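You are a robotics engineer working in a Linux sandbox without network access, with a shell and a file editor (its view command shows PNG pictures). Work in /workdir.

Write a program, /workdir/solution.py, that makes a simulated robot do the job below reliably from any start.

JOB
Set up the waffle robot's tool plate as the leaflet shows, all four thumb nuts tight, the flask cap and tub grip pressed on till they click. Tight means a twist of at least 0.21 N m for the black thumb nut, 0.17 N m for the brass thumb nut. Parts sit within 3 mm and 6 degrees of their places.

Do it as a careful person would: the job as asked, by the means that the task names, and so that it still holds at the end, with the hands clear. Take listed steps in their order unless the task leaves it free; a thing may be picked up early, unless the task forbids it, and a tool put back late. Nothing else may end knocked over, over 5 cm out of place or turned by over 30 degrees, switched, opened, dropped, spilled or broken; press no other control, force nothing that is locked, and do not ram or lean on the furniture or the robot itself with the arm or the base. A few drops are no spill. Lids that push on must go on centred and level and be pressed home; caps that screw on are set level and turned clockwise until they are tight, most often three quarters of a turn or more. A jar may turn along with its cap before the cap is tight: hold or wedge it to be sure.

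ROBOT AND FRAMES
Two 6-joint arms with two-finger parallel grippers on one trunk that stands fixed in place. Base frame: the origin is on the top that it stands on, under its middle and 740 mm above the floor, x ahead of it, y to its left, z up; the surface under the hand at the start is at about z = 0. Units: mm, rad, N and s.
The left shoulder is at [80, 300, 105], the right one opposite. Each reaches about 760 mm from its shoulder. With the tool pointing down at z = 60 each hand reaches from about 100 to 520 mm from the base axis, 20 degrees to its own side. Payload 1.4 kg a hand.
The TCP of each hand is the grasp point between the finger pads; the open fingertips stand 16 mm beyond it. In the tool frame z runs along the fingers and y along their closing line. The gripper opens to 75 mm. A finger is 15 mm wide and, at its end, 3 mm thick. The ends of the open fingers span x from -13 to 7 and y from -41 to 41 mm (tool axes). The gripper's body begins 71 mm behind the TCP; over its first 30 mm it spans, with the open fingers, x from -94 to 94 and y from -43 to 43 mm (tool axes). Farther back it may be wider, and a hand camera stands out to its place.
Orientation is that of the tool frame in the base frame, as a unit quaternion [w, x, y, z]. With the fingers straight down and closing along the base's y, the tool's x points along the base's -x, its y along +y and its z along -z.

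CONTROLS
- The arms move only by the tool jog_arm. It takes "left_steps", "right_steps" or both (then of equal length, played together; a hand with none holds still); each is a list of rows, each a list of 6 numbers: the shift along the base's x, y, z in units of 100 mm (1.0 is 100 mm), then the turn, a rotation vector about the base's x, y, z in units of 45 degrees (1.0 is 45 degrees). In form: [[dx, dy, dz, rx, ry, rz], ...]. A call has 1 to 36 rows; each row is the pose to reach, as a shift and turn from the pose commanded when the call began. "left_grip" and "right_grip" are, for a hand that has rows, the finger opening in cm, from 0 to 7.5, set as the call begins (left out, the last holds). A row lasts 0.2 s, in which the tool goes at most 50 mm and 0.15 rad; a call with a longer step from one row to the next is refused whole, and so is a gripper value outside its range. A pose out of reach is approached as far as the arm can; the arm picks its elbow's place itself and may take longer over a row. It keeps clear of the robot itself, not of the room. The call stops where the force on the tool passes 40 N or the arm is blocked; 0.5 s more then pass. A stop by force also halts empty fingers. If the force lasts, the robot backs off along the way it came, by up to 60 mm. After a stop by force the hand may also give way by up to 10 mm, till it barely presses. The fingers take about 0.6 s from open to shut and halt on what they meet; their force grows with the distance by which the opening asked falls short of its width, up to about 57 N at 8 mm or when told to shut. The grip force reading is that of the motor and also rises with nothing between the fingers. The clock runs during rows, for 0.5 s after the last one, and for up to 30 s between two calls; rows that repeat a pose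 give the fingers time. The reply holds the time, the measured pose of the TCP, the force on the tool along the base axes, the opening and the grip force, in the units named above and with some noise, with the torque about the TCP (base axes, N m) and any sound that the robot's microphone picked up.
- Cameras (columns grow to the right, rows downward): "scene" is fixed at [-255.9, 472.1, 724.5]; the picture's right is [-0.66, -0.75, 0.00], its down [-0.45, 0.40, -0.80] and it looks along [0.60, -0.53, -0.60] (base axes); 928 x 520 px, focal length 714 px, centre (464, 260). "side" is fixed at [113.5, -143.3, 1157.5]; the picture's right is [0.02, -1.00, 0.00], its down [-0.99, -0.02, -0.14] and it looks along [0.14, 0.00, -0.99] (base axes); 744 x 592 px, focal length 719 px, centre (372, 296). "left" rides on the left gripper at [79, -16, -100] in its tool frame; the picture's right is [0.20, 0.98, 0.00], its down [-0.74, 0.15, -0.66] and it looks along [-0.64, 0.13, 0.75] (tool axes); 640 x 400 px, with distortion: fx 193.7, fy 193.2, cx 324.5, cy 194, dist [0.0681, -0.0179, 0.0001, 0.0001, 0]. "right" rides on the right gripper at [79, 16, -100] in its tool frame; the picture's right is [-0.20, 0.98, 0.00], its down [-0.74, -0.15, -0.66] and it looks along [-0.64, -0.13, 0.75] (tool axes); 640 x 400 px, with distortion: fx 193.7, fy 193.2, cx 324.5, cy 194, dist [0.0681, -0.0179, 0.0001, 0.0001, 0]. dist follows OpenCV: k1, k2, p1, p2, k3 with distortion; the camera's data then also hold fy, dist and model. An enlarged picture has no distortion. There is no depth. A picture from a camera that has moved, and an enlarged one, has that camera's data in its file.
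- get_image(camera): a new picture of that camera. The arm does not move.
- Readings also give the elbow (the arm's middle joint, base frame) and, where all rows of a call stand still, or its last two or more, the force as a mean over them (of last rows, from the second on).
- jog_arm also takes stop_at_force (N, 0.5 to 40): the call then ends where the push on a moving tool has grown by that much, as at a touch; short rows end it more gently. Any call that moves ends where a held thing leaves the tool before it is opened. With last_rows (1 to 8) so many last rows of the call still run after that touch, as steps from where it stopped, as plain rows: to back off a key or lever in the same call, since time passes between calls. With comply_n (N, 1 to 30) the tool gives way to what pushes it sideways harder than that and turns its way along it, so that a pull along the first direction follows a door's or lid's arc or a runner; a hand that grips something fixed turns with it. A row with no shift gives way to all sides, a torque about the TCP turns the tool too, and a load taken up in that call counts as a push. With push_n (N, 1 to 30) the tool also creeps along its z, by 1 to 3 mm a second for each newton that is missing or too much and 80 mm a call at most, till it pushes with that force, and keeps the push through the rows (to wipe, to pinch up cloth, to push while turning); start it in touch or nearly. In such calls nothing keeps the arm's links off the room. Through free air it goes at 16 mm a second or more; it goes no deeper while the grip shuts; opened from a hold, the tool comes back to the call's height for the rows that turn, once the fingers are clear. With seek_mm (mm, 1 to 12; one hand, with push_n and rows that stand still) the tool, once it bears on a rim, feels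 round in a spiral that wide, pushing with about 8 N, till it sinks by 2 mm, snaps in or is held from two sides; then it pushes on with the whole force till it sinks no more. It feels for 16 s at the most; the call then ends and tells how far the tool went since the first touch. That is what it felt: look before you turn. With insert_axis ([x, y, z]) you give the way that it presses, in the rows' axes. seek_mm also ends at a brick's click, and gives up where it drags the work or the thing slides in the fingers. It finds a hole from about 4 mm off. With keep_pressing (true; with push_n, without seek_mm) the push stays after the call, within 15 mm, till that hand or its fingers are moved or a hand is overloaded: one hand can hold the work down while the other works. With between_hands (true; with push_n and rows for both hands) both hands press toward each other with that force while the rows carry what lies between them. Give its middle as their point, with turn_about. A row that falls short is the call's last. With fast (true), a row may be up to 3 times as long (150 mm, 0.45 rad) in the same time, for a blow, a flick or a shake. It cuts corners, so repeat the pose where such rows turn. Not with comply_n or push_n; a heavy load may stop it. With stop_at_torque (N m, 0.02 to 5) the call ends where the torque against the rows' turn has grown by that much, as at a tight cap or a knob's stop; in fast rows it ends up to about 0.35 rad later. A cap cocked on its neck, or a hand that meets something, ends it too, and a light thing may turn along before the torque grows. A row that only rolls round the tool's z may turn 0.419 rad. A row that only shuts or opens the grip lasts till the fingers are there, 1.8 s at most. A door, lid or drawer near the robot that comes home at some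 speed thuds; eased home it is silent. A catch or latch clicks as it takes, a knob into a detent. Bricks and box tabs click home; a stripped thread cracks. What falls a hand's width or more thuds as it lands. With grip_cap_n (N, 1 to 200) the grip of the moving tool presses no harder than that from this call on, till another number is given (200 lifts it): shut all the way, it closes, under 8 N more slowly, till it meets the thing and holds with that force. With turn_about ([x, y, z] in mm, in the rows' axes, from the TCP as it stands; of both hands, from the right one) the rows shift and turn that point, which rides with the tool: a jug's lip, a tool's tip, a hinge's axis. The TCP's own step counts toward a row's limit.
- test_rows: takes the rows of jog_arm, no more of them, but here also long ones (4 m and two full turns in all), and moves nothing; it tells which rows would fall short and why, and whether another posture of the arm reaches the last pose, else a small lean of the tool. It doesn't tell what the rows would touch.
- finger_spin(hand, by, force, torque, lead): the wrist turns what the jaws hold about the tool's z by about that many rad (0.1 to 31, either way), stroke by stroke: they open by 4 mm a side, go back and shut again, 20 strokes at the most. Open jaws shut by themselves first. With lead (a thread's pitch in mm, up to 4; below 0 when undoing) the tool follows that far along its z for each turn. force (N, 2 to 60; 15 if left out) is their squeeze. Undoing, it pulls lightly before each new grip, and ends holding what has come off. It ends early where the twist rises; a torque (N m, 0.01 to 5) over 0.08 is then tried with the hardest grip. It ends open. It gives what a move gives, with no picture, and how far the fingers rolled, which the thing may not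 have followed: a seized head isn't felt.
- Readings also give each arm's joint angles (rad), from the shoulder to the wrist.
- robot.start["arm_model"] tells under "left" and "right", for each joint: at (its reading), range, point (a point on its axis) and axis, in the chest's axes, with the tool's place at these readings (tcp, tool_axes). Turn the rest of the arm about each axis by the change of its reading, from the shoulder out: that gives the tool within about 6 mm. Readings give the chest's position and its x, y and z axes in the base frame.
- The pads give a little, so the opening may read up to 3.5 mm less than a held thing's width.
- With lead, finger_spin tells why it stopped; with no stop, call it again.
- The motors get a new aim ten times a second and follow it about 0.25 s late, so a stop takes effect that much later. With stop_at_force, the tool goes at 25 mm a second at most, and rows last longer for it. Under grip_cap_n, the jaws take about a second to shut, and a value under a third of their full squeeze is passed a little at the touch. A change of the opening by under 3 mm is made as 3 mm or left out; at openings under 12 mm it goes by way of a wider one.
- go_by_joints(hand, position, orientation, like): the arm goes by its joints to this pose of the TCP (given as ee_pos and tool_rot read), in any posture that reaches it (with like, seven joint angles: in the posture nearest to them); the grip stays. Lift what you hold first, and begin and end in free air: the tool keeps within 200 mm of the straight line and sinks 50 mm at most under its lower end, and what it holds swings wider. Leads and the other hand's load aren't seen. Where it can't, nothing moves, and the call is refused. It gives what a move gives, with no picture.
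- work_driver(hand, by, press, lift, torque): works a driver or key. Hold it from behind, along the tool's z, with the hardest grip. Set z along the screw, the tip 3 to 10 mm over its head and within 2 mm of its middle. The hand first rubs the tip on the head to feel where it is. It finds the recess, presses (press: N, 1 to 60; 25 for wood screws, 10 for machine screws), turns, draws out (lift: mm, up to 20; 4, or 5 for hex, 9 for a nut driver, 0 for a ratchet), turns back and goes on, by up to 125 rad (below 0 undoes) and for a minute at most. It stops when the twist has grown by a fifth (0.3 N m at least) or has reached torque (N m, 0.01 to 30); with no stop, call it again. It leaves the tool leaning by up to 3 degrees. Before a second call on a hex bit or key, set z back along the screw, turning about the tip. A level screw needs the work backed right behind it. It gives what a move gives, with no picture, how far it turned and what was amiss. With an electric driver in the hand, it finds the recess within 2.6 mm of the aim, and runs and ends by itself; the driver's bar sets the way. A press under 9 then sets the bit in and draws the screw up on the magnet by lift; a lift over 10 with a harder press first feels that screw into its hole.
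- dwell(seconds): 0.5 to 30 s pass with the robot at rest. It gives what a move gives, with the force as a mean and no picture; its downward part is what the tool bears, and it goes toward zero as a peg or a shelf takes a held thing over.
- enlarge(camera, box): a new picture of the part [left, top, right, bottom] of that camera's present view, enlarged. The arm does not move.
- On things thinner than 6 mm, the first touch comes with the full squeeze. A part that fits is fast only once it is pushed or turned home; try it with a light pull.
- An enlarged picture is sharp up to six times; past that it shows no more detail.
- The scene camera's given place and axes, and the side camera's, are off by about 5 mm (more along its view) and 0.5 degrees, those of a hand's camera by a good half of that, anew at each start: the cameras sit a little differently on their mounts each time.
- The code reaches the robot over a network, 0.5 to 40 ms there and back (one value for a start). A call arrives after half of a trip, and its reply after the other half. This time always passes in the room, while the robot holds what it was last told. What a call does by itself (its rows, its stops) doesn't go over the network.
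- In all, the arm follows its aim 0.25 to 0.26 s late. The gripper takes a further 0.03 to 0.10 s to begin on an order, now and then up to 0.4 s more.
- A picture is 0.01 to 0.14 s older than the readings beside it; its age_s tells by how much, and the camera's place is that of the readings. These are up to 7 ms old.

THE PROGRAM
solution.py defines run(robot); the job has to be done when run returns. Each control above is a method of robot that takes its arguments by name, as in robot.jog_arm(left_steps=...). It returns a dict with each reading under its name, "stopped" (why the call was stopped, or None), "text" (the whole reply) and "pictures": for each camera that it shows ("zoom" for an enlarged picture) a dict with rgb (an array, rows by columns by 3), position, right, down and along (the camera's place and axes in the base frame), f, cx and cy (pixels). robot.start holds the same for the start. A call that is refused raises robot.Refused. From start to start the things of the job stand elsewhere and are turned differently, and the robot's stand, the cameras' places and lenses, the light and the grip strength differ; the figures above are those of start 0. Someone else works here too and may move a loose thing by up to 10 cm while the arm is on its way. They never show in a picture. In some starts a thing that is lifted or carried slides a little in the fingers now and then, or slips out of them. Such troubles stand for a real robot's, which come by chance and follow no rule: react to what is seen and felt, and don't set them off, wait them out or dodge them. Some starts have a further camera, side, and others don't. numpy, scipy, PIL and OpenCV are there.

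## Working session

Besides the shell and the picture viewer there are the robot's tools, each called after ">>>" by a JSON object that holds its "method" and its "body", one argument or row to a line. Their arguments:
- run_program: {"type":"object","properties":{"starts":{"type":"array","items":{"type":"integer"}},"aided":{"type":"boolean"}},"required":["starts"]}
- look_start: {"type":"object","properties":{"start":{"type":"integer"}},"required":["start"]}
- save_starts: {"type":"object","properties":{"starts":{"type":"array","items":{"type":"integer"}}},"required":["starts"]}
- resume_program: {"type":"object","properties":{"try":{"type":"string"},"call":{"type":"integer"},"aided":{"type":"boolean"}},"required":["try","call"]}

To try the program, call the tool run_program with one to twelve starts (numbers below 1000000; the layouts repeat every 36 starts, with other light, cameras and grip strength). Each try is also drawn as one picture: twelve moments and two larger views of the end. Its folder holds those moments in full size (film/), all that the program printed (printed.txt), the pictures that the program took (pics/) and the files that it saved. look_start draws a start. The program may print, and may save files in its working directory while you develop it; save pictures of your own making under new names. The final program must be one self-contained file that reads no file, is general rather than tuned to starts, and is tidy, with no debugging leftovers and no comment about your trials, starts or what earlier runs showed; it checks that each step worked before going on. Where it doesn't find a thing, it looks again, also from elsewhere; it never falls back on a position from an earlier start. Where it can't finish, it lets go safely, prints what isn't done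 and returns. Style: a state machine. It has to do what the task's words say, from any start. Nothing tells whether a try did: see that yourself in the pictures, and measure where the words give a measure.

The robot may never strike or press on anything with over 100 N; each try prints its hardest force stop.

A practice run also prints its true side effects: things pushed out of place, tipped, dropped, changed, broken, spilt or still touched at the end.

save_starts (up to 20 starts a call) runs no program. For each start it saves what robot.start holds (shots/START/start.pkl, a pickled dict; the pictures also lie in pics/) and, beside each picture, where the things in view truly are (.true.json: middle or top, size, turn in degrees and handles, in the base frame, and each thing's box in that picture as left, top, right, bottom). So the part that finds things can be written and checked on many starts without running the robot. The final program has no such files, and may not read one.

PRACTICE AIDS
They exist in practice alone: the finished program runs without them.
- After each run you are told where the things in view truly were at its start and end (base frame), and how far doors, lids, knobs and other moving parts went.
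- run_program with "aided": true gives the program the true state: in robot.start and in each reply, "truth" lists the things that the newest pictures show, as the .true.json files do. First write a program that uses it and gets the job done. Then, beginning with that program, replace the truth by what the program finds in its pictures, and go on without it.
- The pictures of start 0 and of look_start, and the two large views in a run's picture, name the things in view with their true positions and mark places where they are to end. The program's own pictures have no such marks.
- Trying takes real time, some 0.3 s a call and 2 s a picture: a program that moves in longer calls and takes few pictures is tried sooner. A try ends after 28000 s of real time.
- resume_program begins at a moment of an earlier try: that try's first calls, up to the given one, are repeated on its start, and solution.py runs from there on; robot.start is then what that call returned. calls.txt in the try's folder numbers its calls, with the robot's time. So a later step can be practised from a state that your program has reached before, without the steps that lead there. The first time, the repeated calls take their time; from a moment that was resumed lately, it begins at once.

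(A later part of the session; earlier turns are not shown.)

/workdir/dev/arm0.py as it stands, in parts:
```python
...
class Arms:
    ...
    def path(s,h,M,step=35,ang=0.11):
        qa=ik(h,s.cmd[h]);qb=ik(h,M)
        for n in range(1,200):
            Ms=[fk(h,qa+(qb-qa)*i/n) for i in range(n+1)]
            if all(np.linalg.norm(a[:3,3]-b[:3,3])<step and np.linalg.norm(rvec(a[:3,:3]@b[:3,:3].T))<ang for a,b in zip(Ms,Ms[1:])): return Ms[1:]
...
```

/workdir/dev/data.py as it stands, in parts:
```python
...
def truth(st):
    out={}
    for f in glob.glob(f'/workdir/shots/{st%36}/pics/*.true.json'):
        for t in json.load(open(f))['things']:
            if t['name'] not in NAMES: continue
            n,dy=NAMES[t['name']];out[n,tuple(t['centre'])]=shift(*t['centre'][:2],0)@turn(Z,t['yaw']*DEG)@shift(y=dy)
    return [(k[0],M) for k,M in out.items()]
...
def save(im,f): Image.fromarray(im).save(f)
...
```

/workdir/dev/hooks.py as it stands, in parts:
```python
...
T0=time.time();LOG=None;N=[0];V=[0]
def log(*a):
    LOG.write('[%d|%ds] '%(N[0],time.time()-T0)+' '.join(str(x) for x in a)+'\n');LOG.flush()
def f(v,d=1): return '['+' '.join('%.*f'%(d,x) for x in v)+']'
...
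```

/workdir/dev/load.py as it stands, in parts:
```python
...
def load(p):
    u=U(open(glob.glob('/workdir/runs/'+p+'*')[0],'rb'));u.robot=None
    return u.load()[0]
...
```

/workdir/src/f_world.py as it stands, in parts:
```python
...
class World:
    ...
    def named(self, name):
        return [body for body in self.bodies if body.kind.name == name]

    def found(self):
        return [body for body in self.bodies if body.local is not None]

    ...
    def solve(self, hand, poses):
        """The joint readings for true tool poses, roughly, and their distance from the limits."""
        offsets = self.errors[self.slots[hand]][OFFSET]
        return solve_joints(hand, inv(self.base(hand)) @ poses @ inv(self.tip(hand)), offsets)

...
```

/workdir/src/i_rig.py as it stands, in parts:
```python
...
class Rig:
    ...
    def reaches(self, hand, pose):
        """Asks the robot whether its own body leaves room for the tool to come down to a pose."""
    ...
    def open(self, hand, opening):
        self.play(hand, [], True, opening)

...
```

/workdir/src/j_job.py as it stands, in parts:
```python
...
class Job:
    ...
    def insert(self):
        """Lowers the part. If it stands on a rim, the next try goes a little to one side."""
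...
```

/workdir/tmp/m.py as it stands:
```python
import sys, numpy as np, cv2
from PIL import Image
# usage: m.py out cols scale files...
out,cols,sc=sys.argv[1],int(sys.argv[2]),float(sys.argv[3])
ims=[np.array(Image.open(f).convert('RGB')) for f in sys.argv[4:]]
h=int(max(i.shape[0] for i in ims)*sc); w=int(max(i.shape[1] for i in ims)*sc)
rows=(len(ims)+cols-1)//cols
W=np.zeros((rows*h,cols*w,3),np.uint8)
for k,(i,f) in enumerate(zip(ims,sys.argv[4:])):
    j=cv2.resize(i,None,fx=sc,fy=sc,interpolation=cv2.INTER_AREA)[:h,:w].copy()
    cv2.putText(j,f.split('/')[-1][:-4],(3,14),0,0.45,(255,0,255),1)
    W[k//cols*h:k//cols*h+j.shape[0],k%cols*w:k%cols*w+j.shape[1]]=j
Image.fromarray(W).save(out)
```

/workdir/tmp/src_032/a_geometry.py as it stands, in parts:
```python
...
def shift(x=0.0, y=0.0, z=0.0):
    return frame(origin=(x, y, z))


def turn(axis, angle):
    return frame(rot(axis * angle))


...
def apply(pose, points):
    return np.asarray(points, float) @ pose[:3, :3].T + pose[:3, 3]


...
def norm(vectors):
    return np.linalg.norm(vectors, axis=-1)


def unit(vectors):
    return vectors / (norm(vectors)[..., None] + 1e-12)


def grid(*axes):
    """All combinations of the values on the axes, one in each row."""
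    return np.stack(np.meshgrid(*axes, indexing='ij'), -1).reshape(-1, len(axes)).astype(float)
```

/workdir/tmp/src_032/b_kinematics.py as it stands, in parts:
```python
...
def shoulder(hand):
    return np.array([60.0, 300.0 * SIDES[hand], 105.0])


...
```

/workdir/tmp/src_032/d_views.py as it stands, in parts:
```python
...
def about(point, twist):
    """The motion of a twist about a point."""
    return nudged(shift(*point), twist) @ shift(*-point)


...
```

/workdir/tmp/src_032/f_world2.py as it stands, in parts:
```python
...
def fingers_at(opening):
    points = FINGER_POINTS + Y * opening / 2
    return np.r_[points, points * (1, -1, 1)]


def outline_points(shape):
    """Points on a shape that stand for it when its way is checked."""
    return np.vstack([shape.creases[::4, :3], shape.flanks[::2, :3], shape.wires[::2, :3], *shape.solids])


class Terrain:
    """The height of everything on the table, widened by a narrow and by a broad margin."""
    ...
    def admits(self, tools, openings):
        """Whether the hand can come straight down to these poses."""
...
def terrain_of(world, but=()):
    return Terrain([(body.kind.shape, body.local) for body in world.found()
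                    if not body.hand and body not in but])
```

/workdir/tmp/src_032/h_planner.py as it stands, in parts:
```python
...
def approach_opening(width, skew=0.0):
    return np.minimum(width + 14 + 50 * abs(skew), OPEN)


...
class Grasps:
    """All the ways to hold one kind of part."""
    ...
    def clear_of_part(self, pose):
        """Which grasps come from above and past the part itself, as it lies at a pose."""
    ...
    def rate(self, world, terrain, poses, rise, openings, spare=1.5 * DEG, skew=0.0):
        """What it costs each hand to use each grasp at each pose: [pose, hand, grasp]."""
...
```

```bash
cd /workdir; cat dev/load.py tmp/p.py | head -80; python3 tmp/m.py tmp/a.jpg 2 1 runs/033_start50/v033.jpg runs/033_start50/v034.jpg runs/033_start19/v129.jpg runs/033_start19/v130.jpg
```

```text
import sys,glob
sys.path[:0]=['/workdir/src','/workdir/dev']
from hooks import *
def load(p):
    u=U(open(glob.glob('/workdir/runs/'+p+'*')[0],'rb'));u.robot=None
    return u.load()[0]
def show(J,names=None):
    P=inv(J.world.named('plate')[0].local)
    for b in J.world.found():
        if (b.fitted or b.hand) and not names or names and b.kind.name in names:
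            T=P@J.world.pose(b);print('  %-7s'%b.kind.name,f(T[:3,3]),f(rotvec(T)/DEG))
from data import draw
def pics(run):
    out=[]
    for j in sorted(glob.glob('/workdir/runs/%s/pics/*_zoom.json'%run)):
        d=json.load(open(j));d['file']=j[:-4]+'png';out.append(d)
    return out
def last_view(J,run,hand=None):
    hand=hand or J.hand;p=(read_pose(J.rig.reply,hand)@camera_mount(hand))[:3,3]
    d=min(pics(run),key=lambda d:norm(np.array(d['position'])-p))
    d['rgb']=np.array(Image.open(d['file']).convert('RGB'))
    return J.rig._view(hand,d),d['file']
def overlay(v,items,sc=2,gamma=0.7,rad=10):
    im=(255*(v.rgb/255.)**gamma).astype(np.uint8)
    im=cv2.resize(im,None,fx=sc,fy=sc,interpolation=cv2.INTER_CUBIC)
    for P,c in items:
        u,z=v.project(P)
        for p in u[(z>10)&v.within(u)]: cv2.circle(im,tuple(int(round(x*16)) for x in (p+.5)*sc-.5),rad,c,-1,cv2.LINE_AA,4)
    return im
def onplane(v,T,px,axis,value):
    "back-project pixel to the plane local[axis]=value"
    e=apply(inv(T),v.eye);d=T[:3,:3].T@v.pose[:3,:3]@np.r_[(np.array(px)-v.centre)/v.focal,1]
    return e+d*(value-e[axis])/d[axis]
import sys; sys.path.insert(0,'/workdir/dev')
from data import *
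from h_planner import *
PY=[-150,150,-250,-150,-250,-150,50,250,-250,-150,-150,-150,-150,150]
GR=[(476,-342),(684,-79),(446,-361),(490,-314),(551,-334),(439,-50),(624,-186),(442,373),(517,-488),(464,-142),(550,-458),(536,-398),(449,-265),(455,268)]
G={n:Grasps(k) for n,k in KINDS.items() if k.pinches}
for st in map(int,sys.argv[1:]):
    w=World([],{h:np.zeros(6) for h in SIDES})
    for n,M in truth(st): [b for b in w.named(n) if b.local is None][0].local=M
    P=shift(315,PY[st])@turn(Z,-np.pi/2);w.named('plate')[0].local=P
    w.named('stand')[0].local=shift(495,PY[st]-300);w.named('leaflet')[0].local=P@shift(-30,265)
    w.named('grip')[0].local=shift(*GR[st])@turn(Z,st*1.)@shift(y=13.5)@KINDS['grip'].rests[0]
    t=time.time();out=[]
    for s in leaflet_steps():
        goal=w.named(s.base)[0].local@shift(*s.seat)
        b=[b for b in w.named(s.part) if not b.fitted][0];txt=s.part+':'
        for i in range(5):
            m=plan_move(w,b,s,goal,G[s.part])
            if m is None: txt+='NONE(%d,%d)'%tuple(b.local[:2,3]);break
            T=b.local@m.twin@m.grasp;T2=m.target@m.grasp
            tl=lambda T:round(np.degrees(np.arcsin(-T[2,0])))
            txt+='%s%d/%d'%(m.hand[0],m.width,tl(T))+('>%d'%tl(T2) if tl(T2)!=tl(T) else '')+('s%d'%np.degrees(m.skew) if m.skew else '')+','
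            b.local=m.target
            if m.final: break
        b.local=goal;b.fitted=True;out.append(txt[:-1])
    print(st,round(time.time()-t),' '.join(out),flush=True)
```

View /workdir/tmp/a.jpg

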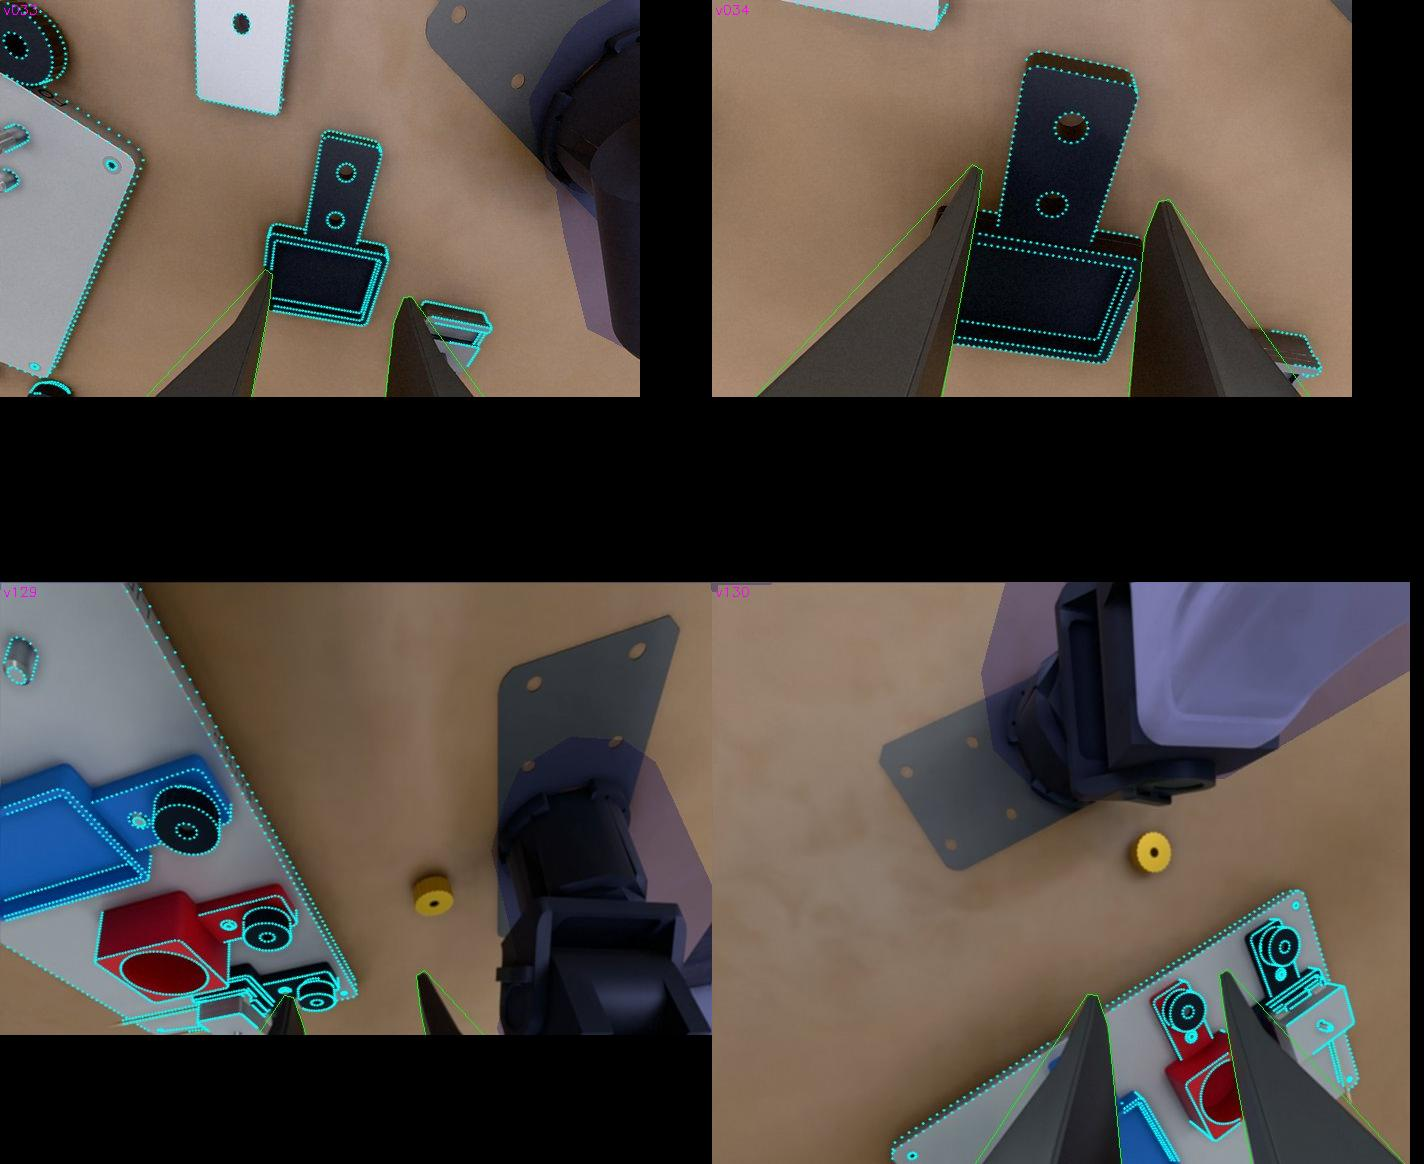

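```bash
cd /workdir; cat > tmp/q.py <<'EOF'
import sys; sys.path.insert(0,'/workdir/dev')
from load import *
J=load('033_start50/s0170_choose')
b=J.body;print(b.local.round(2),b.hunted)
J=load('033_start50/s0162_choose')
b=J.world.named('dock')[0];print(b.local.round(2),b.hunted)
EOF
python3 tmp/q.py; cat dev/data.py | head -50; ls shots; sed -n 1,80p src/d_views.py | grep -n "block_robot" ; grep -n "def block_robot" -A28 src/d_views.py
```

```text
[[ -0.42   0.91  -0.   219.73]
 [  0.91   0.42   0.   239.29]
 [  0.    -0.    -1.    11.61]
 [  0.     0.     0.     1.  ]] True
[[  0.42   0.91   0.   219.5 ]
 [ -0.91   0.42   0.   239.2 ]
 [  0.    -0.     1.    -0.19]
 [  0.     0.     0.     1.  ]] True
import sys,glob,json,pickle,os,time
sys.path.insert(0,'/workdir/src')
from f_world import *
from PIL import Image
np.set_printoptions(precision=2,suppress=True,linewidth=200)
NAMES={'fork dock':('dock',27.5),'flask holder':('holder',27.5),'tub cradle':('cradle',27.5),'fork body':('body',0),'fork skewer':('skewer',-44),'fork clamp':('clamp',0),'small flask':('flask',0),'small batter tub':('tub',0),'corded pull block':('pull',0),'oil brush':('brush',0),'black thumb nut':('nut',0),'brass thumb nut':('brass',0),'flask cap':('cap',0)}
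def truth(st):
    out={}
    for f in glob.glob(f'/workdir/shots/{st%36}/pics/*.true.json'):
        for t in json.load(open(f))['things']:
            if t['name'] not in NAMES: continue
            n,dy=NAMES[t['name']];out[n,tuple(t['centre'])]=shift(*t['centre'][:2],0)@turn(Z,t['yaw']*DEG)@shift(y=dy)
    return [(k[0],M) for k,M in out.items()]
def load(st):
    f=f'/workdir/tmp/sv_{st}.pkl'
    if not os.path.exists(f):
        L=pickle.load(open(glob.glob(f'/workdir/runs/00[78]_start{st}/log.pkl')[0],'rb'))
        pickle.dump([dict(cam=e['cam'],pic=stitch(e['base'],e['tiles']),read=e['read']) for e in L],open(f,'wb'))
    return pickle.load(open(f,'rb'))
def mkview(w,e):
    v=View(e['cam'],e['pic'])
    for h in SIDES: w.follow(h,solve_joints(h,v.given@inv(camera_mount(h)) if h==e['cam'] else read_pose(e['read'],h))[0])
    if v.camera in SIDES:
        v.joints=w.joints[v.camera]
        if w.fingers[v.camera].misses==0 and not getattr(w,'cal'+v.camera,0): setattr(w,'cal'+v.camera,w.observe_fingers(v))
        w.fingers[v.camera].misses=0;back=inv(w.mount(v.camera))
        v.screens=[(PALM,back)]+[(FINGERS[s],back@shift(y=s*37.5)) for s in (1,-1)]
    w.aim(v);block_robot(v,{h:w.links(h) for h in SIDES});return v
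def newworld(L): return World([e['cam'] for e in L if e['cam'] not in SIDES],{h:np.zeros(6) for h in SIDES})
def draw(w,v,sc=1,extra=()):
    im=(255*(v.rgb/255.)**.8).astype(np.uint8);im[v.blocked>0]=im[v.blocked>0]*(.7,.7,1)
    im=cv2.resize(im,None,fx=sc,fy=sc,interpolation=cv2.INTER_CUBIC)
    def dots(P,c):
        u,z=v.project(P)
        for p in u[(z>10)&v.within(u)]: cv2.circle(im,tuple(int(round(x*16)) for x in (p+.5)*sc-.5),12,c,-1,cv2.LINE_AA,4)
    for b in w.found(): dots(w.shown_edges(v,b)[:,:3],(0,255,255) if not b.misses else (255,0,255))
    for sh,M in v.screens:
        for s in sh.solids:
            u,z=v.project(apply(v.pose@M,s));u=u[z>10]
            if len(u)>2: cv2.polylines(im,[cv2.convexHull((np.clip(u,-1e4,1e4)*sc).astype(np.int32))],True,(0,255,0),1)
    for P in extra: dots(P,(255,0,0))
    return im
def save(im,f): Image.fromarray(im).save(f)
STARTS=list(range(14))
0
1
10
11
12
13
14
15
16
17
18
19
2
3
4
5
6
7
8
9
259:def block_robot(view, links):
260-    """Marks where the arms (their links' frames, by hand) and the camera pole hide the table."""
261-    rods = [((0, 0, 0), (0, 0, 60), 60), ((0, 0, 60), (-300, 0, 800), 35)]
262-    for hand, frames in links.items():
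263-        yaw, upper, elbow, pitch, swing, roll, tool = frames[:, :3, 3]
264-        rods += [(yaw * (1, 1, 0), yaw, 48), (upper, elbow, 55)]
265-        if hand != view.camera:
266-            knee = apply(frames[2], (20, 0, 60))
267-            rods += [(elbow, knee, 60), (knee, pitch, 45), (pitch, swing, 50),
268-                     (swing, apply(frames[4], (90, 0, 0)), 40),
269-                     (roll, apply(frames[6], (-44, 0, -75)), 50),
270-                     (apply(frames[6], (-30, -45, -60)), apply(frames[6], (-30, 45, -60)), 50),
271-                     (apply(frames[6], (0, -25, -10)), apply(frames[6], (0, 25, -10)), 30),
272-                     (apply(frames[6], (0, 0, -115)), apply(frames[6], (88, 0, -111)), 32)]
273-    for start, end, radius in rods:
274-        stops = np.linspace(start, end, 5)
275-        for pair in zip(stops, stops[1:]):
276-            view.fill(view.blocked, np.vstack([ball_points(stop, radius) for stop in pair]))
```

```bash
cd /workdir; cat > tmp/q.py <<'EOF'
import sys; sys.path.insert(0,'/workdir/dev')
from data import *
import matplotlib; matplotlib.use('Agg'); import matplotlib.pyplot as plt
EOF
python3 tmp/q.py 2>&1 | tail -1; cat > tmp/q.py <<'EOF'
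import sys; sys.path.insert(0,'/workdir/dev')
from data import *
rows=[]
for st in range(20):
    for n,M in truth(st):
        c=apply(M,KINDS[n].shape.middle)
        d=[norm((c-shoulder(h))[:2]) for h in SIDES]
        rows.append((min(d),max(d),st,n,c[0],c[1]))
rows.sort()
for r in rows[:22]: print('%.0f %.0f st%d %s (%.0f %.0f)'%r)
print()
for r in rows[-8:]: print('%.0f %.0f st%d %s (%.0f %.0f)'%r)
print(sorted((round(r[4]),round(r[5]),r[3]) for r in rows)[:14])
im=np.full((800,1700,3),255,np.uint8)
for r in rows: cv2.circle(im,(int(850-r[5]),int(750-r[4])),4,(200,0,0) if r[3] in('nut','brass','cap') else (0,0,200),-1)
for y in(300,-300): cv2.circle(im,(850-y,690),52,(0,0,0),1)
cv2.circle(im,(850,750),58,(0,0,0),1)
save(cv2.resize(im,None,fx=.6,fy=.6,interpolation=cv2.INTER_AREA),'tmp/a.png')
EOF
python3 tmp/q.py
```

```text
ModuleNotFoundError: No module named 'matplotlib'
79 624 st19 brass (137 319)
103 580 st13 nut (159 271)
109 622 st17 nut (168 -313)
112 545 st7 nut (152 237)
114 550 st0 nut (158 -241)
120 480 st9 skewer (59 180)
137 508 st15 cap (153 -199)
138 610 st12 skewer (198 294)
138 498 st12 skewer (145 191)
139 483 st16 skewer (127 178)
141 645 st18 skewer (198 330)
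142 508 st9 nut (159 -198)
152 460 st10 body (111 157)
154 537 st18 brush (192 -221)
154 551 st1 pull (199 -233)
158 656 st14 body (213 338)
159 623 st5 skewer (219 302)
159 496 st11 nut (169 -184)
161 560 st15 skewer (209 240)
163 485 st17 nut (164 -174)
166 723 st1 skewer (183 412)
168 478 st11 body (163 167)

558 933 st5 flask (592 -467)
570 576 st17 brass (548 6)
570 972 st12 flask (587 -517)
576 1056 st17 pull (516 -652)
578 1048 st2 tub (530 -637)
605 670 st19 flask (619 -69)
607 1013 st4 pull (614 -548)
611 612 st2 skewer (593 -1)
[(49, 495, 'clamp'), (59, 180, 'skewer'), (66, 106, 'skewer'), (76, 42, 'nut'), (80, 533, 'body'), (86, 117, 'skewer'), (89, -92, 'cap'), (102, 50, 'body'), (107, 85, 'body'), (111, 157, 'body'), (117, 131, 'body'), (127, 178, 'skewer'), (132, -1, 'nut'), (136, 140, 'clamp')]
```

View /workdir/tmp/a.png

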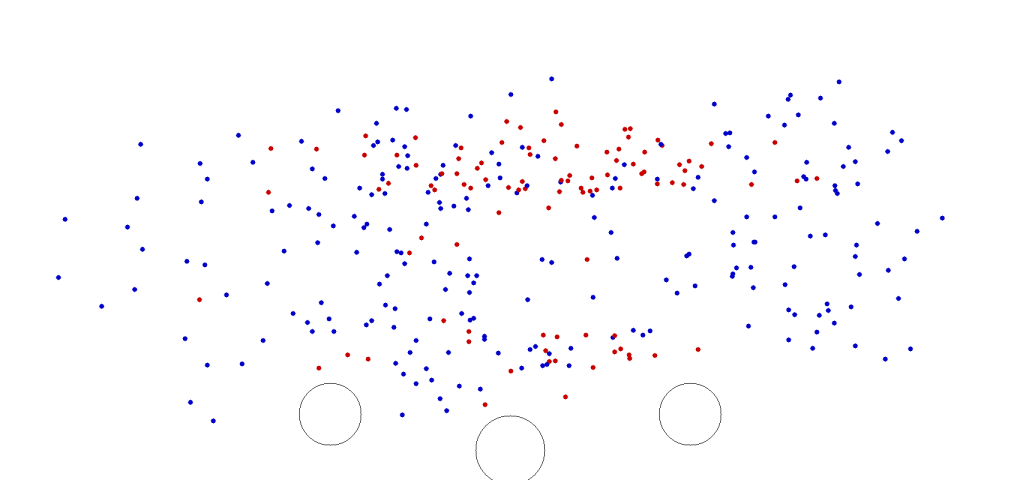

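```bash
cd /workdir; cat > tmp/q.py <<'EOF'
import sys; sys.path.insert(0,'/workdir/dev')
from load import *
J=load('033_start19/s0480_choose');w=J.world
b=w.named('brass')[0];G=Grasps(b.kind);T=terrain_of(w,but=[b]);T0=Terrain([(x.kind.shape,x.local) for x in w.found() if x is not b],room=False)
print(b.local[:3,3])
for hand in SIDES:
    print(hand,(w.errors[w.slots[hand]][OFFSET]/DEG).round(1))
    for tw_ in b.kind.symmetries:
        P=b.local@tw_;ok=G.clear_of_part(P)
        for g in np.nonzero(ok)[0]:
            if G.costs[g]>0.1: continue
            t=P@G.tools[g];q,sp=w.solve(hand,t)
            if sp<0: continue
            gb=[T.gap(h,t,BODY_POINTS) for h in (T.bare,T.narrow,T.broad)];g0=T0.gap(T0.broad,t,BODY_POINTS)
            if g0>0 and (gb[0]>0 or 0): print('  z',f(t[:3,2],2),'x',f(t[:3,0],2),'q',f(q/DEG,0),'sp %.0f'%(sp/DEG),f(gb,0),'%.0f'%g0,'%.0f'%T.gap(T.narrow,t,fingers_at(38)))
EOF
python3 tmp/q.py; grep -h "would meet" runs/*/log.txt | cut -c1-420 | sed 's/^[^ ]* *//' | sort | uniq -c | sort -rn | head -8
```

```text
[133.54 317.42   0.01]
left [ 1.   0.4  0.2 -3.7 -2.8  3. ]
right [-0.1  0.1  0.2  3.2  2.5  4.9]
      2 test_rows right hand would fall short: row 9, 10, 11, 12, 13, 14, 15, 16, 17, 18, 19, 20, 21, 22, 23, 24, 25, 26, 27, 28, 29, 30 (row 9: the arm would meet the robot's body; short by 4.0 mm and 0.0 rad; no clear posture reaches the last pose from here)
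      2 test_rows right hand would fall short: row 16, 17, 18, 19, 20, 21, 22, 23, 24, 25, 26, 27, 28, 29, 30, 31, 32 (row 16: the arm would meet the robot's body; short by 7.0 mm and 0.0 rad; no clear posture reaches the last pose from here)
      2 test_rows right hand would fall short: row 15, 16, 17, 18, 19, 20, 21, 22, 23, 24, 25, 26, 27, 28, 29, 30, 31, 32 (row 15: the arm would meet the robot's body; short by 4.0 mm and 0.0 rad; no clear posture reaches the last pose from here)
      2 test_rows right hand would fall short: row 11, 12, 13, 14, 15, 16, 17, 18, 19, 20, 21, 22, 23, 24, 25, 26, 27, 28, 29, 30, 31, 32 (row 11: the arm would meet the robot's body; short by 5.0 mm and 0.0 rad; no clear posture reaches the last pose from here)
      2 test_rows right hand would fall short: row 11, 12, 13, 14, 15, 16, 17, 18, 19, 20, 21, 22, 23, 24, 25, 26, 27, 28 (row 11: the arm would meet the robot's body; short by 4.0 mm and 0.0 rad; no clear posture reaches the last pose from here)
      1 test_rows right hand would fall short: row 9, 10, 11, 12, 13, 14, 15, 16, 17, 18, 19, 20, 21, 22, 23, 24, 25, 26, 27, 28, 29, 30, 31, 32 (row 9: the arm would meet the robot's body; short by 3.0 mm and 0.0 rad; no clear posture reaches the last pose from here; it does with the tool turned by [-0.244, -0.07, 0.0] rad about the base axes)
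      1 test_rows right hand would fall short: row 9, 10, 11, 12, 13, 14, 15, 16, 17, 18, 19, 20, 21, 22, 23, 24, 25, 26, 27, 28, 29, 30, 31, 32 (row 9: the arm would meet the robot's body; short by 3.0 mm and 0.0 rad; no clear posture reaches the last pose from here)
      1 test_rows right hand would fall short: row 9, 10, 11, 12, 13, 14, 15, 16, 17, 18, 19, 20, 21, 22, 23, 24, 25, 26, 27, 28, 29, 30 (row 9: the arm would meet the robot's body; short by 6.0 mm and 0.017 rad; no clear posture reaches the last pose from here)
```

```bash
cd /workdir; python3 - <<'EOF'
from PIL import Image
a=Image.open('shots/19/pics/000_scene.png').convert('RGB');import os
print(os.listdir('shots/19/pics'),os.listdir('runs/033_start19/film')[:20])
EOF
```

```text
['000_scene.png', '000_left.json', '000_left.png', '000_side.true.json', '000_scene.json', '000_scene.true.json', '000_right.true.json', '000_right.png', '000_left.true.json', '000_side.json', '000_right.json', '000_side.png'] ['09_502s.png', '02_69s.png', '05_188s.png', '03_111s.png', '07_301s.png', '01_34s.png', '00_0s.png', '10_619s.png', '04_147s.png', '11_757s.png', '08_378s.png', '06_236s.png']
```

```bash
cd /workdir; cat > tmp/s1.py <<'EOF'
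w=J.world;rig=J.rig
b=w.named('brass')[0];G=Grasps(b.kind);T=terrain_of(w,but=[b]);T0=Terrain([(x.kind.shape,x.local) for x in w.found() if x is not b],room=False)
for hand in SIDES:
    n=0
    for tw_ in b.kind.symmetries:
        P=b.local@tw_;ok=G.clear_of_part(P)
        for g in np.nonzero(ok)[0]:
            if G.costs[g]>0.1: continue
            t=P@G.tools[g];q,sp=w.solve(hand,t)
            if sp<0 or not T0.admits(t[None],np.array([38.]))[0]: continue
            n+=1
            r=rig.reaches(hand,t) if R else None
            log(hand,'  z',f(t[:3,2],2),'x',f(t[:3,0],2),'q',f(q/DEG,0),'sp %.0f'%(sp/DEG),'%.0f'%T.gap(T.bare,t,BODY_POINTS),'OK' if r else '')
    log(hand,n)
EOF
cat > tmp/q.py <<'EOF'
import sys; sys.path.insert(0,'/workdir/dev')
from load import *
J=load('033_start19/s0480_choose');R=None;log=print
exec(open('tmp/s1.py').read())
EOF
python3 tmp/q.py | awk 'NR%3==0 || NF<3'
echo '{"keep":0,"resume":"033_start19/s0480_choose.pkl","script":"/workdir/tmp/s1.py"}' > dev/cfg.json
```

```text
left   z [-0.07 0.34 -0.94] x [-0.20 0.92 0.35] q [-39 -17 62 -26 15 -41] sp 23 -116 
left   z [0.04 -0.17 -0.99] x [-0.20 0.96 -0.17] q [-1 -43 65 -21 -7 -81] sp 19 -111 
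left   z [-0.15 0.31 -0.94] x [-0.43 0.84 0.34] q [-31 -12 58 -26 14 -35] sp 24 -110 
left   z [0.08 -0.15 -0.99] x [-0.45 0.88 -0.17] q [-0 -43 65 -23 -6 -66] sp 20 -111 
left   z [0.34 -0.37 -0.87] x [-0.58 0.65 -0.50] q [40 -48 68 -17 -27 -92] sp 15 -122 
left   z [0.00 0.00 -1.00] x [-0.84 0.54 0.00] q [-6 -30 62 -28 3 -31] sp 23 -109 
left   z [0.42 -0.27 -0.87] x [-0.73 0.47 -0.50] q [38 -58 70 -19 -25 -73] sp 15 -122 
left   z [0.00 0.00 -1.00] x [-0.95 0.31 -0.00] q [-1 -29 61 -29 3 -21] sp 24 -76 
left   z [0.48 -0.15 -0.87] x [-0.82 0.27 -0.50] q [32 -67 71 -21 -20 -50] sp 14 -122 
left   z [0.00 0.00 -1.00] x [-1.00 0.05 -0.00] q [3 -28 61 -29 3 -10] sp 24 -76 
left   z [0.50 -0.02 -0.87] x [-0.86 0.05 -0.50] q [20 -74 72 -22 -8 -24] sp 13 -128 
left   z [0.00 0.00 -1.00] x [-0.98 -0.21 -0.00] q [8 -28 61 -29 3 -0] sp 24 -76 
left   z [0.34 0.07 -0.94] x [-0.92 -0.19 -0.34] q [6 -58 69 -27 5 2] sp 16 -116 
left   z [-0.15 -0.07 -0.99] x [-0.88 -0.45 0.17] q [15 -15 56 -28 1 7] sp 26 -65 
left   z [0.31 0.16 -0.94] x [-0.84 -0.43 -0.34] q [2 -57 69 -27 11 19] sp 16 -116 
left   z [-0.13 -0.11 -0.99] x [-0.73 -0.66 0.17] q [22 -17 57 -27 0 16] sp 25 -65 
left   z [0.26 0.23 -0.94] x [-0.70 -0.63 -0.35] q [-1 -55 68 -25 16 37] sp 17 -116 
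left   z [-0.09 -0.14 -0.99] x [-0.54 -0.83 0.17] q [29 -19 58 -27 -1 24] sp 25 -65 
left   z [0.19 0.29 -0.94] x [-0.51 -0.79 -0.35] q [-3 -51 68 -23 20 54] sp 17 -116 
left   z [-0.05 -0.16 -0.99] x [-0.30 -0.94 0.17] q [35 -22 60 -27 -2 32] sp 25 -108 
left   z [0.11 0.33 -0.94] x [-0.29 -0.89 -0.35] q [-4 -47 66 -21 22 71] sp 19 -116 
left   z [-0.01 -0.17 -0.99] x [-0.05 -0.98 0.17] q [42 -26 62 -26 -4 41] sp 23 -111 
left   z [0.03 0.50 -0.86] x [-0.04 -0.86 -0.50] q [-24 -36 65 -14 31 109] sp 9 -122 
left   z [0.00 0.00 -1.00] x [0.21 -0.98 -0.00] q [34 -40 65 -22 3 64] sp 20 -109 
left   z [0.11 -0.49 -0.87] x [0.18 -0.85 0.50] q [64 -7 61 -26 -14 31] sp 24 -114 
left   z [0.00 0.00 -1.00] x [0.45 -0.89 -0.00] q [36 -44 66 -19 3 77] sp 17 -109 
left   z [0.23 -0.44 -0.87] x [0.39 -0.77 0.50] q [74 -13 65 -26 -16 35] sp 20 -131 
left   z [0.00 0.00 -1.00] x [0.67 -0.74 -0.00] q [36 -48 67 -16 3 92] sp 14 -127 
left   z [0.34 -0.37 -0.87] x [0.58 -0.65 0.50] q [86 -20 69 -24 -17 38] sp 16 -139 
left   z [0.15 -0.09 -0.98] x [0.83 -0.54 0.17] q [61 -53 71 -14 -7 82] sp 12 -140 
left   z [0.17 -0.05 -0.98] x [0.94 -0.31 0.17] q [60 -62 72 -8 -6 98] sp 6 -140 
left   z [0.16 0.08 -0.98] x [0.88 0.45 0.18] q [-41 -67 72 -5 12 -116] sp 2 -140 
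left   z [0.13 0.12 -0.98] x [0.73 0.66 0.18] q [-47 -57 72 -11 13 -95] sp 9 -140 
left   z [0.00 0.00 -1.00] x [0.54 0.84 0.00] q [-21 -50 68 -15 3 -106] sp 12 -127 
left   z [0.27 0.42 -0.86] x [0.47 0.72 0.50] q [-78 -24 72 -22 23 -45] sp 13 -170 
left   z [0.11 0.33 -0.94] x [0.29 0.89 0.35] q [-56 -30 68 -22 18 -54] sp 17 -155 
left   z [0.00 0.00 -1.00] x [0.05 1.00 0.00] q [-21 -42 66 -21 3 -77] sp 19 -109 
left   z [0.03 0.50 -0.86] x [0.04 0.86 0.50] q [-55 -10 63 -26 21 -39] sp 22 -131 
left 116
right   z [0.24 0.73 -0.64] x [-0.20 -0.61 -0.77] q [87 49 -21 -82 -13 -15] sp 12 -140 
right   z [0.03 0.64 -0.76] x [-0.04 -0.76 -0.65] q [84 58 -42 -60 -0 -3] sp 5 -131 
right 8
```

>>> {"method": "resume_program", "body": {
  "try": "033_start19",
  "call": 480
}}

```text
start 19: the program ran to its end; ended at 789 s after 125 calls; force stops 0; side effects: none; picture: runs/034_start19/film.png
truly, at the start (base frame, mm): fork dock middle [259.0, 473.0, 6.0], turned 70.0 degrees; flask holder middle [478.0, 517.0, 18.0], turned -157.0 degrees; tub cradle middle [190.0, 43.0, 8.0], turned 79.0 degrees; fork body middle [372.0, 638.0, 23.0], turned 64.0 degrees; fork skewer middle [240.0, 681.0, 6.0], turned -76.0 degrees; fork skewer middle [385.0, 742.0, 6.0], turned -61.0 degrees; fork clamp middle [49.0, 495.0, 8.0], turned -143.0 degrees; small flask middle [619.0, -69.0, 46.0], turned 131.0 degrees; small batter tub middle [320.0, -178.0, 23.0], turned -36.0 degrees; corded pull block middle [441.0, 37.0, 16.0], turned 4.0 degrees; oil brush middle [430.0, 137.0, 36.0], turned 137.0 degrees; black thumb nut middle [430.0, 403.0, 8.0], turned 168.0 degrees; black thumb nut middle [521.0, 158.0, 8.0], turned 172.0 degrees; black thumb nut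 middle [502.0, 323.0, 8.0], turned -106.0 degrees; brass thumb nut middle [137.0, 319.0, 8.0], turned -2.0 degrees; flask cap middle [492.0, 243.0, 9.0], turned -94.0 degrees
truly, at the end (base frame, mm): fork dock middle [276.0, 375.0, 18.0], turned -90.0 degrees; flask holder middle [279.0, 285.0, 30.0], turned -90.0 degrees; tub cradle middle [315.0, 200.0, 20.0], turned -90.0 degrees; fork body middle [304.0, 375.0, 38.0], turned -90.0 degrees; fork skewer middle [348.0, 394.0, 32.0], turned -90.0 degrees; fork skewer middle [348.0, 356.0, 32.0], turned -90.0 degrees; fork clamp middle [304.0, 375.0, 43.0], turned 90.0 degrees; small flask middle [619.0, -69.0, 46.0], turned 131.0 degrees; small batter tub middle [320.0, -178.0, 23.0], turned -36.0 degrees; corded pull block middle [441.0, 37.0, 16.0], turned 4.0 degrees; oil brush middle [430.0, 137.0, 36.0], turned 137.0 degrees; black thumb nut middle [237.0, 200.0, 30.0], turned 139.0 degrees; black thumb nut middle [237.0, 375.0, 30.0], turned 73.0 degrees; black thumb nut middle [237.0, 285.0, 30.0], turned -24.0 degrees; brass thumb nut middle [137.0, 319.0, 8.0], turned -2.0 degrees; flask cap middle [492.0, 243.0, 9.0], turned -94.0 degrees
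```

```bash
cd /workdir; grep -c OK runs/034*/log.txt; grep OK runs/034*/log.txt | cut -c1-150; grep -c "would meet" runs/034*/log.txt; grep test_rows runs/034*/log.txt | sed 's/.*fall short: row \([0-9]*\)[0-9, ]*(/\1 /' | cut -c1-220 | awk 'NR%8==0'
```

```text
2
[486|19s] left   z [0.07 -0.33 -0.94] x [-0.19 0.92 -0.34] q [19 -41 65 -17 -17 -101] sp 15 -116 OK
[596|140s] left   z [-0.02 -0.34 -0.94] x [0.05 0.94 -0.34] q [18 -37 64 -15 -15 -116] sp 2 -110 OK
122
27 row 27: the arm would meet the robot's body; short by 3.0 mm and 0.035 rad; no clear posture reaches the last pose from here; it does with the tool turned by [-0.192, 0.471, 0.14] rad about the base axes)
25 row 25: the arm would meet the robot's body; short by 7.0 mm and 0.017 rad; no clear posture reaches the last pose from here)
25 row 25: the arm would meet the robot's body; short by 11.0 mm and 0.157 rad; no clear posture reaches the last pose from here; it does with the tool turned by [-0.489, 0.192, 0.035] rad about the base axes)
24 row 24: the arm would meet the robot's body; short by 4.0 mm and 0.017 rad; no clear posture reaches the last pose from here)
25 row 25: the arm would meet the robot's body; short by 7.0 mm and 0.052 rad; no clear posture reaches the last pose from here)
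24 row 24: the arm would meet the robot's body; short by 11.0 mm and 0.175 rad; no clear posture reaches the last pose from here; it does with the tool turned by [-0.157, 0.209, 0.017] rad about the base axes)
27 row 27: the arm would meet the robot's body; short by 17.0 mm and 0.035 rad; no clear posture reaches the last pose from here)
24 row 24: the arm would meet the robot's body; short by 18.0 mm and 0.105 rad; no clear posture reaches the last pose from here)
25 row 25: the arm would meet the robot's body; short by 24.0 mm and 0.122 rad; no clear posture reaches the last pose from here)
25 row 25: the arm would meet the robot's body; short by 5.0 mm and 0.017 rad; no clear posture reaches the last pose from here)
26 row 26: the arm would meet the robot's body; short by 4.0 mm and 0.017 rad; no clear posture reaches the last pose from here)
18 row 18: the arm would meet the robot's body; short by 27.0 mm and 0.244 rad; no clear posture reaches the last pose from here)
24 row 24: the arm would meet the robot's body; short by 5.0 mm and 0.052 rad; no clear posture reaches the last pose from here)
28 row 28: the arm would meet the robot's body; short by 23.0 mm and 0.227 rad; no clear posture reaches the last pose from here; it does with the tool turned by [0.07, 0.506, 0.122] rad about the base axes)
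24 row 24: the arm would meet the other arm; short by 20.0 mm and 0.035 rad; no clear posture reaches the last pose from here)
```

```bash
cd /workdir; cat > tmp/s1.py <<'EOF'
w=J.world;rig=J.rig
b=w.named('brass')[0];G=Grasps(b.kind);T=terrain_of(w,but=[b]);T0=Terrain([(x.kind.shape,x.local) for x in w.found()],room=False)
T1=Terrain([(x.kind.shape,x.local) for x in w.found() if x is not b],room=False)
for hand in ['left']:
  for cant in (0,10,-10,20,-20):
    n=0
    for tw_ in b.kind.symmetries:
        P=b.local@tw_;ok=G.clear_of_part(P)
        for g in np.nonzero(ok)[0]:
            if G.costs[g]>0.1: continue
            t=P@G.tools[g];ax=np.cross(t[:3,1],Z)
            t=shift(z=abs(cant)/4)@about(apply(P,(0,0,10.5)),np.r_[0,0,0,ax*cant*DEG])@t
            q,sp=w.solve(hand,t)
            if sp<0 or T1.gap(T1.broad,t,BODY_POINTS)<4: continue
            if t[0,2]>0.2 or cant and (np.cross(ax*cant,-Z)[0]>0): continue
            n+=1;m=-1
            for m_ in (0,4,8,12):
                if not (R and rig.reaches(hand,shift(-m_)@t)): break
                m=m_
            log(hand,cant,'  z',f(t[:3,2],2),'x',f(t[:3,0],2),'q',f(q/DEG,0),'sp %.0f'%(sp/DEG),'%.0f'%T.gap(T.bare,t,BODY_POINTS),'OK %d'%m if m>=0 else '')
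    log(hand,n)
EOF
python3 tmp/q.py | awk 'NF<3'
```

```text
left 82
left 52
left 47
left 57
left 50
```

>>> {"method": "resume_program", "body": {
  "try": "033_start19",
  "call": 480
}}

```text
start 19: the program ran to its end; ended at 836 s after 296 calls; force stops 0; side effects: none; picture: runs/035_start19/film.png
truly, at the start (base frame, mm): fork dock middle [259.0, 473.0, 6.0], turned 70.0 degrees; flask holder middle [478.0, 517.0, 18.0], turned -157.0 degrees; tub cradle middle [190.0, 43.0, 8.0], turned 79.0 degrees; fork body middle [372.0, 638.0, 23.0], turned 64.0 degrees; fork skewer middle [240.0, 681.0, 6.0], turned -76.0 degrees; fork skewer middle [385.0, 742.0, 6.0], turned -61.0 degrees; fork clamp middle [49.0, 495.0, 8.0], turned -143.0 degrees; small flask middle [619.0, -69.0, 46.0], turned 131.0 degrees; small batter tub middle [320.0, -178.0, 23.0], turned -36.0 degrees; corded pull block middle [441.0, 37.0, 16.0], turned 4.0 degrees; oil brush middle [430.0, 137.0, 36.0], turned 137.0 degrees; black thumb nut middle [430.0, 403.0, 8.0], turned 168.0 degrees; black thumb nut middle [521.0, 158.0, 8.0], turned 172.0 degrees; black thumb nut middle [502.0, 323.0, 8.0], turned -106.0 degrees; brass thumb nut middle [137.0, 319.0, 8.0], turned -2.0 degrees; flask cap middle [492.0, 243.0, 9.0], turned -94.0 degrees
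truly, at the end (base frame, mm): fork dock middle [276.0, 375.0, 18.0], turned -90.0 degrees; flask holder middle [279.0, 285.0, 30.0], turned -90.0 degrees; tub cradle middle [315.0, 200.0, 20.0], turned -90.0 degrees; fork body middle [304.0, 375.0, 38.0], turned -90.0 degrees; fork skewer middle [348.0, 394.0, 32.0], turned -90.0 degrees; fork skewer middle [348.0, 356.0, 32.0], turned -90.0 degrees; fork clamp middle [304.0, 375.0, 43.0], turned 90.0 degrees; small flask middle [619.0, -69.0, 46.0], turned 131.0 degrees; small batter tub middle [320.0, -178.0, 23.0], turned -36.0 degrees; corded pull block middle [441.0, 37.0, 16.0], turned 4.0 degrees; oil brush middle [430.0, 137.0, 36.0], turned 137.0 degrees; black thumb nut middle [237.0, 200.0, 30.0], turned 139.0 degrees; black thumb nut middle [237.0, 375.0, 30.0], turned 73.0 degrees; black thumb nut middle [237.0, 285.0, 30.0], turned -24.0 degrees; brass thumb nut middle [137.0, 319.0, 8.0], turned -2.0 degrees; flask cap middle [492.0, 243.0, 9.0], turned -94.0 degrees
```

```bash
cd /workdir; grep -c OK runs/035*/log.txt; grep OK runs/035*/log.txt | cut -c1-150
```

```text
6
[487|18s] left 0   z [0.07 -0.33 -0.94] x [-0.19 0.92 -0.34] q [19 -41 65 -17 -17 -101] sp 15 -116 OK 0
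[564|115s] left 0   z [-0.02 -0.34 -0.94] x [0.05 0.94 -0.34] q [18 -37 64 -15 -15 -116] sp 2 -110 OK 0
[672|214s] left 20   z [-0.23 0.26 -0.94] x [-0.74 -0.67 -0.00] q [-2 -14 55 -23 18 42] sp 21 -66 OK 4
[709|246s] left 20   z [-0.44 0.16 -0.88] x [0.32 -0.89 -0.32] q [8 -13 54 -12 16 104] sp 10 3 OK 0
[728|265s] left -20   z [-0.38 0.27 -0.88] x [-0.08 0.94 0.32] q [-26 -2 53 -19 7 -58] sp 17 19 OK 0
[731|267s] left -20   z [-0.24 -0.40 -0.88] x [-0.31 0.90 -0.32] q [16 -15 55 -15 -15 -98] sp 13 3 OK 0
```

```bash
cd /workdir; cat > tmp/s1.py <<'EOF'
w=J.world;rig=J.rig
b=w.named('brass')[0];G=Grasps(b.kind);T=terrain_of(w,but=[b]);TA=terrain_of(w)
mid=apply(b.local,b.kind.shape.middle)
ways=np.array([L*rot(Z*a*DEG)[:,0] for a in range(0,360,15) for L in (20,30,45,60,80)])
ends=np.array([shift(*d)@b.local for d in ways])
c=G.rate(w,T,(ends[:,None]@b.kind.symmetries).reshape(-1,4,4),15,approach_opening(G.widths),4*DEG).reshape(len(ends),-1).min(1)
pts=outline_points(b.kind.shape)
free=np.array([all(T.gap(T.narrow,shift(*d*s)@b.local,pts)>-1 for s in np.linspace(.2,1,8)) for d in ways])
for d,ci in zip(ways[free&np.isfinite(c)],c[free&np.isfinite(c)]):
    a=np.arctan2(d[1],d[0]);n=0;best=[]
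    Rs=np.array([turn(Z,a)@turn(Y,t*DEG)@turn(X,s*DEG)@turn(Z,r*DEG)@FINGERS_DOWN for t in range(-40,61,10) for s in range(-50,51,10) for r in (0,90,180,270)])
    par=grid(range(-40,61,10),range(-50,51,10),(0,90,180,270))
    low=np.array([apply(r,fingers_at(0))[:,2].min() for r in Rs])
    st=np.full(len(Rs),np.nan);S=Rs.copy()
    for back in range(40,10,-2):
        P=Rs.copy();P[:,:3,3]=mid-unit(d)*back-Rs[:,:3,2]*15.8;P[:,2,3]=4-low
        ok=TA.admits(P,np.zeros(len(P)));S[ok]=P[ok];st[ok]=back
    E=shift(*d+unit(d)*5)@S
    ok=np.isfinite(st)&T.admits(E,np.zeros(len(E)))
    for hand in SIDES:
        g=ok&(w.solve(hand,S)[1]>2*DEG)&(w.solve(hand,E)[1]>2*DEG)
        if g.any(): log(f(d,0),'%.1f'%ci,hand,[tuple(p.astype(int).tolist()) for p in par[g]][:9])
EOF
python3 tmp/q.py
```

```text
[40 69 0] 0.1 left [(-30, 40, 0), (-20, 40, 0)]
[12 43 0] 2.0 left [(-30, 30, 0), (-20, 30, 0), (-20, 30, 180), (-10, 30, 0), (-10, 30, 180)]
[16 58 0] 0.8 left [(-30, 30, 0), (-20, 30, 0), (-20, 30, 180), (-20, 40, 0), (-10, 30, 0), (0, 30, 0), (10, 30, 180)]
[21 77 0] 0.4 left [(-30, 30, 0), (-30, 40, 0), (-20, 30, 0), (-10, 30, 0), (-10, 30, 180), (0, 30, 0), (0, 30, 180)]
[0 45 0] 2.6 left [(-20, 30, 0), (-10, 30, 0), (0, 30, 0), (0, 30, 180), (10, 30, 180)]
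[0 60 0] 1.3 left [(-20, 30, 0), (-10, 30, 0), (0, 30, 0), (0, 30, 180), (10, 30, 180)]
[0 80 0] 0.4 left [(-20, 30, 0), (-10, 30, 0), (0, 30, 0), (0, 30, 180), (10, 30, 180)]
[-0 -80 0] 1.6 left [(-10, -30, 0), (-10, -30, 180), (0, -30, 0), (0, -30, 180), (10, -30, 180), (20, -40, 180), (20, -30, 180)]
[16 -58 0] 4.8 left [(-20, -30, 0), (-20, -30, 180), (-10, -30, 0), (-10, -30, 180), (0, -30, 180), (10, -30, 180), (20, -30, 180)]
[21 -77 0] 1.5 left [(-20, -30, 0), (-20, -30, 180), (-10, -30, 0), (-10, -30, 180), (0, -30, 180), (10, -30, 180)]
[23 -39 0] 4.5 left [(-20, -40, 0), (-20, -30, 0), (-20, -30, 180), (-10, -40, 180), (-10, -30, 0), (-10, -30, 180), (0, -40, 180), (0, -30, 180), (10, -40, 180)]
[30 -52 0] 2.2 left [(-20, -40, 0), (-20, -30, 0), (-20, -30, 180), (-10, -40, 180), (-10, -30, 0), (-10, -30, 180), (0, -40, 180), (0, -30, 180), (10, -40, 180)]
[40 -69 0] 1.5 left [(-20, -40, 0), (-20, -30, 0), (-20, -30, 180), (-10, -30, 0), (-10, -30, 180), (0, -30, 0), (0, -30, 180), (10, -30, 180)]
[32 -32 0] 4.4 left [(-30, -40, 0), (-30, -30, 0), (-20, -40, 0), (-10, -40, 180), (-10, -30, 0), (0, -40, 180), (10, -40, 180)]
[42 -42 0] 1.6 left [(-30, -40, 0), (-30, -30, 0), (-20, -40, 0), (-10, -40, 180), (-10, -30, 0), (0, -40, 180), (10, -40, 180)]
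[57 -57 0] 1.9 left [(-30, -40, 0), (-30, -30, 0), (-10, -40, 180), (0, -40, 180), (0, -30, 180), (10, -40, 180)]
[26 -15 0] 5.4 left [(-30, -40, 0)]
[39 -23 0] 2.2 left [(-30, -40, 0)]
[52 -30 0] 3.7 left [(-30, -40, 0)]
```

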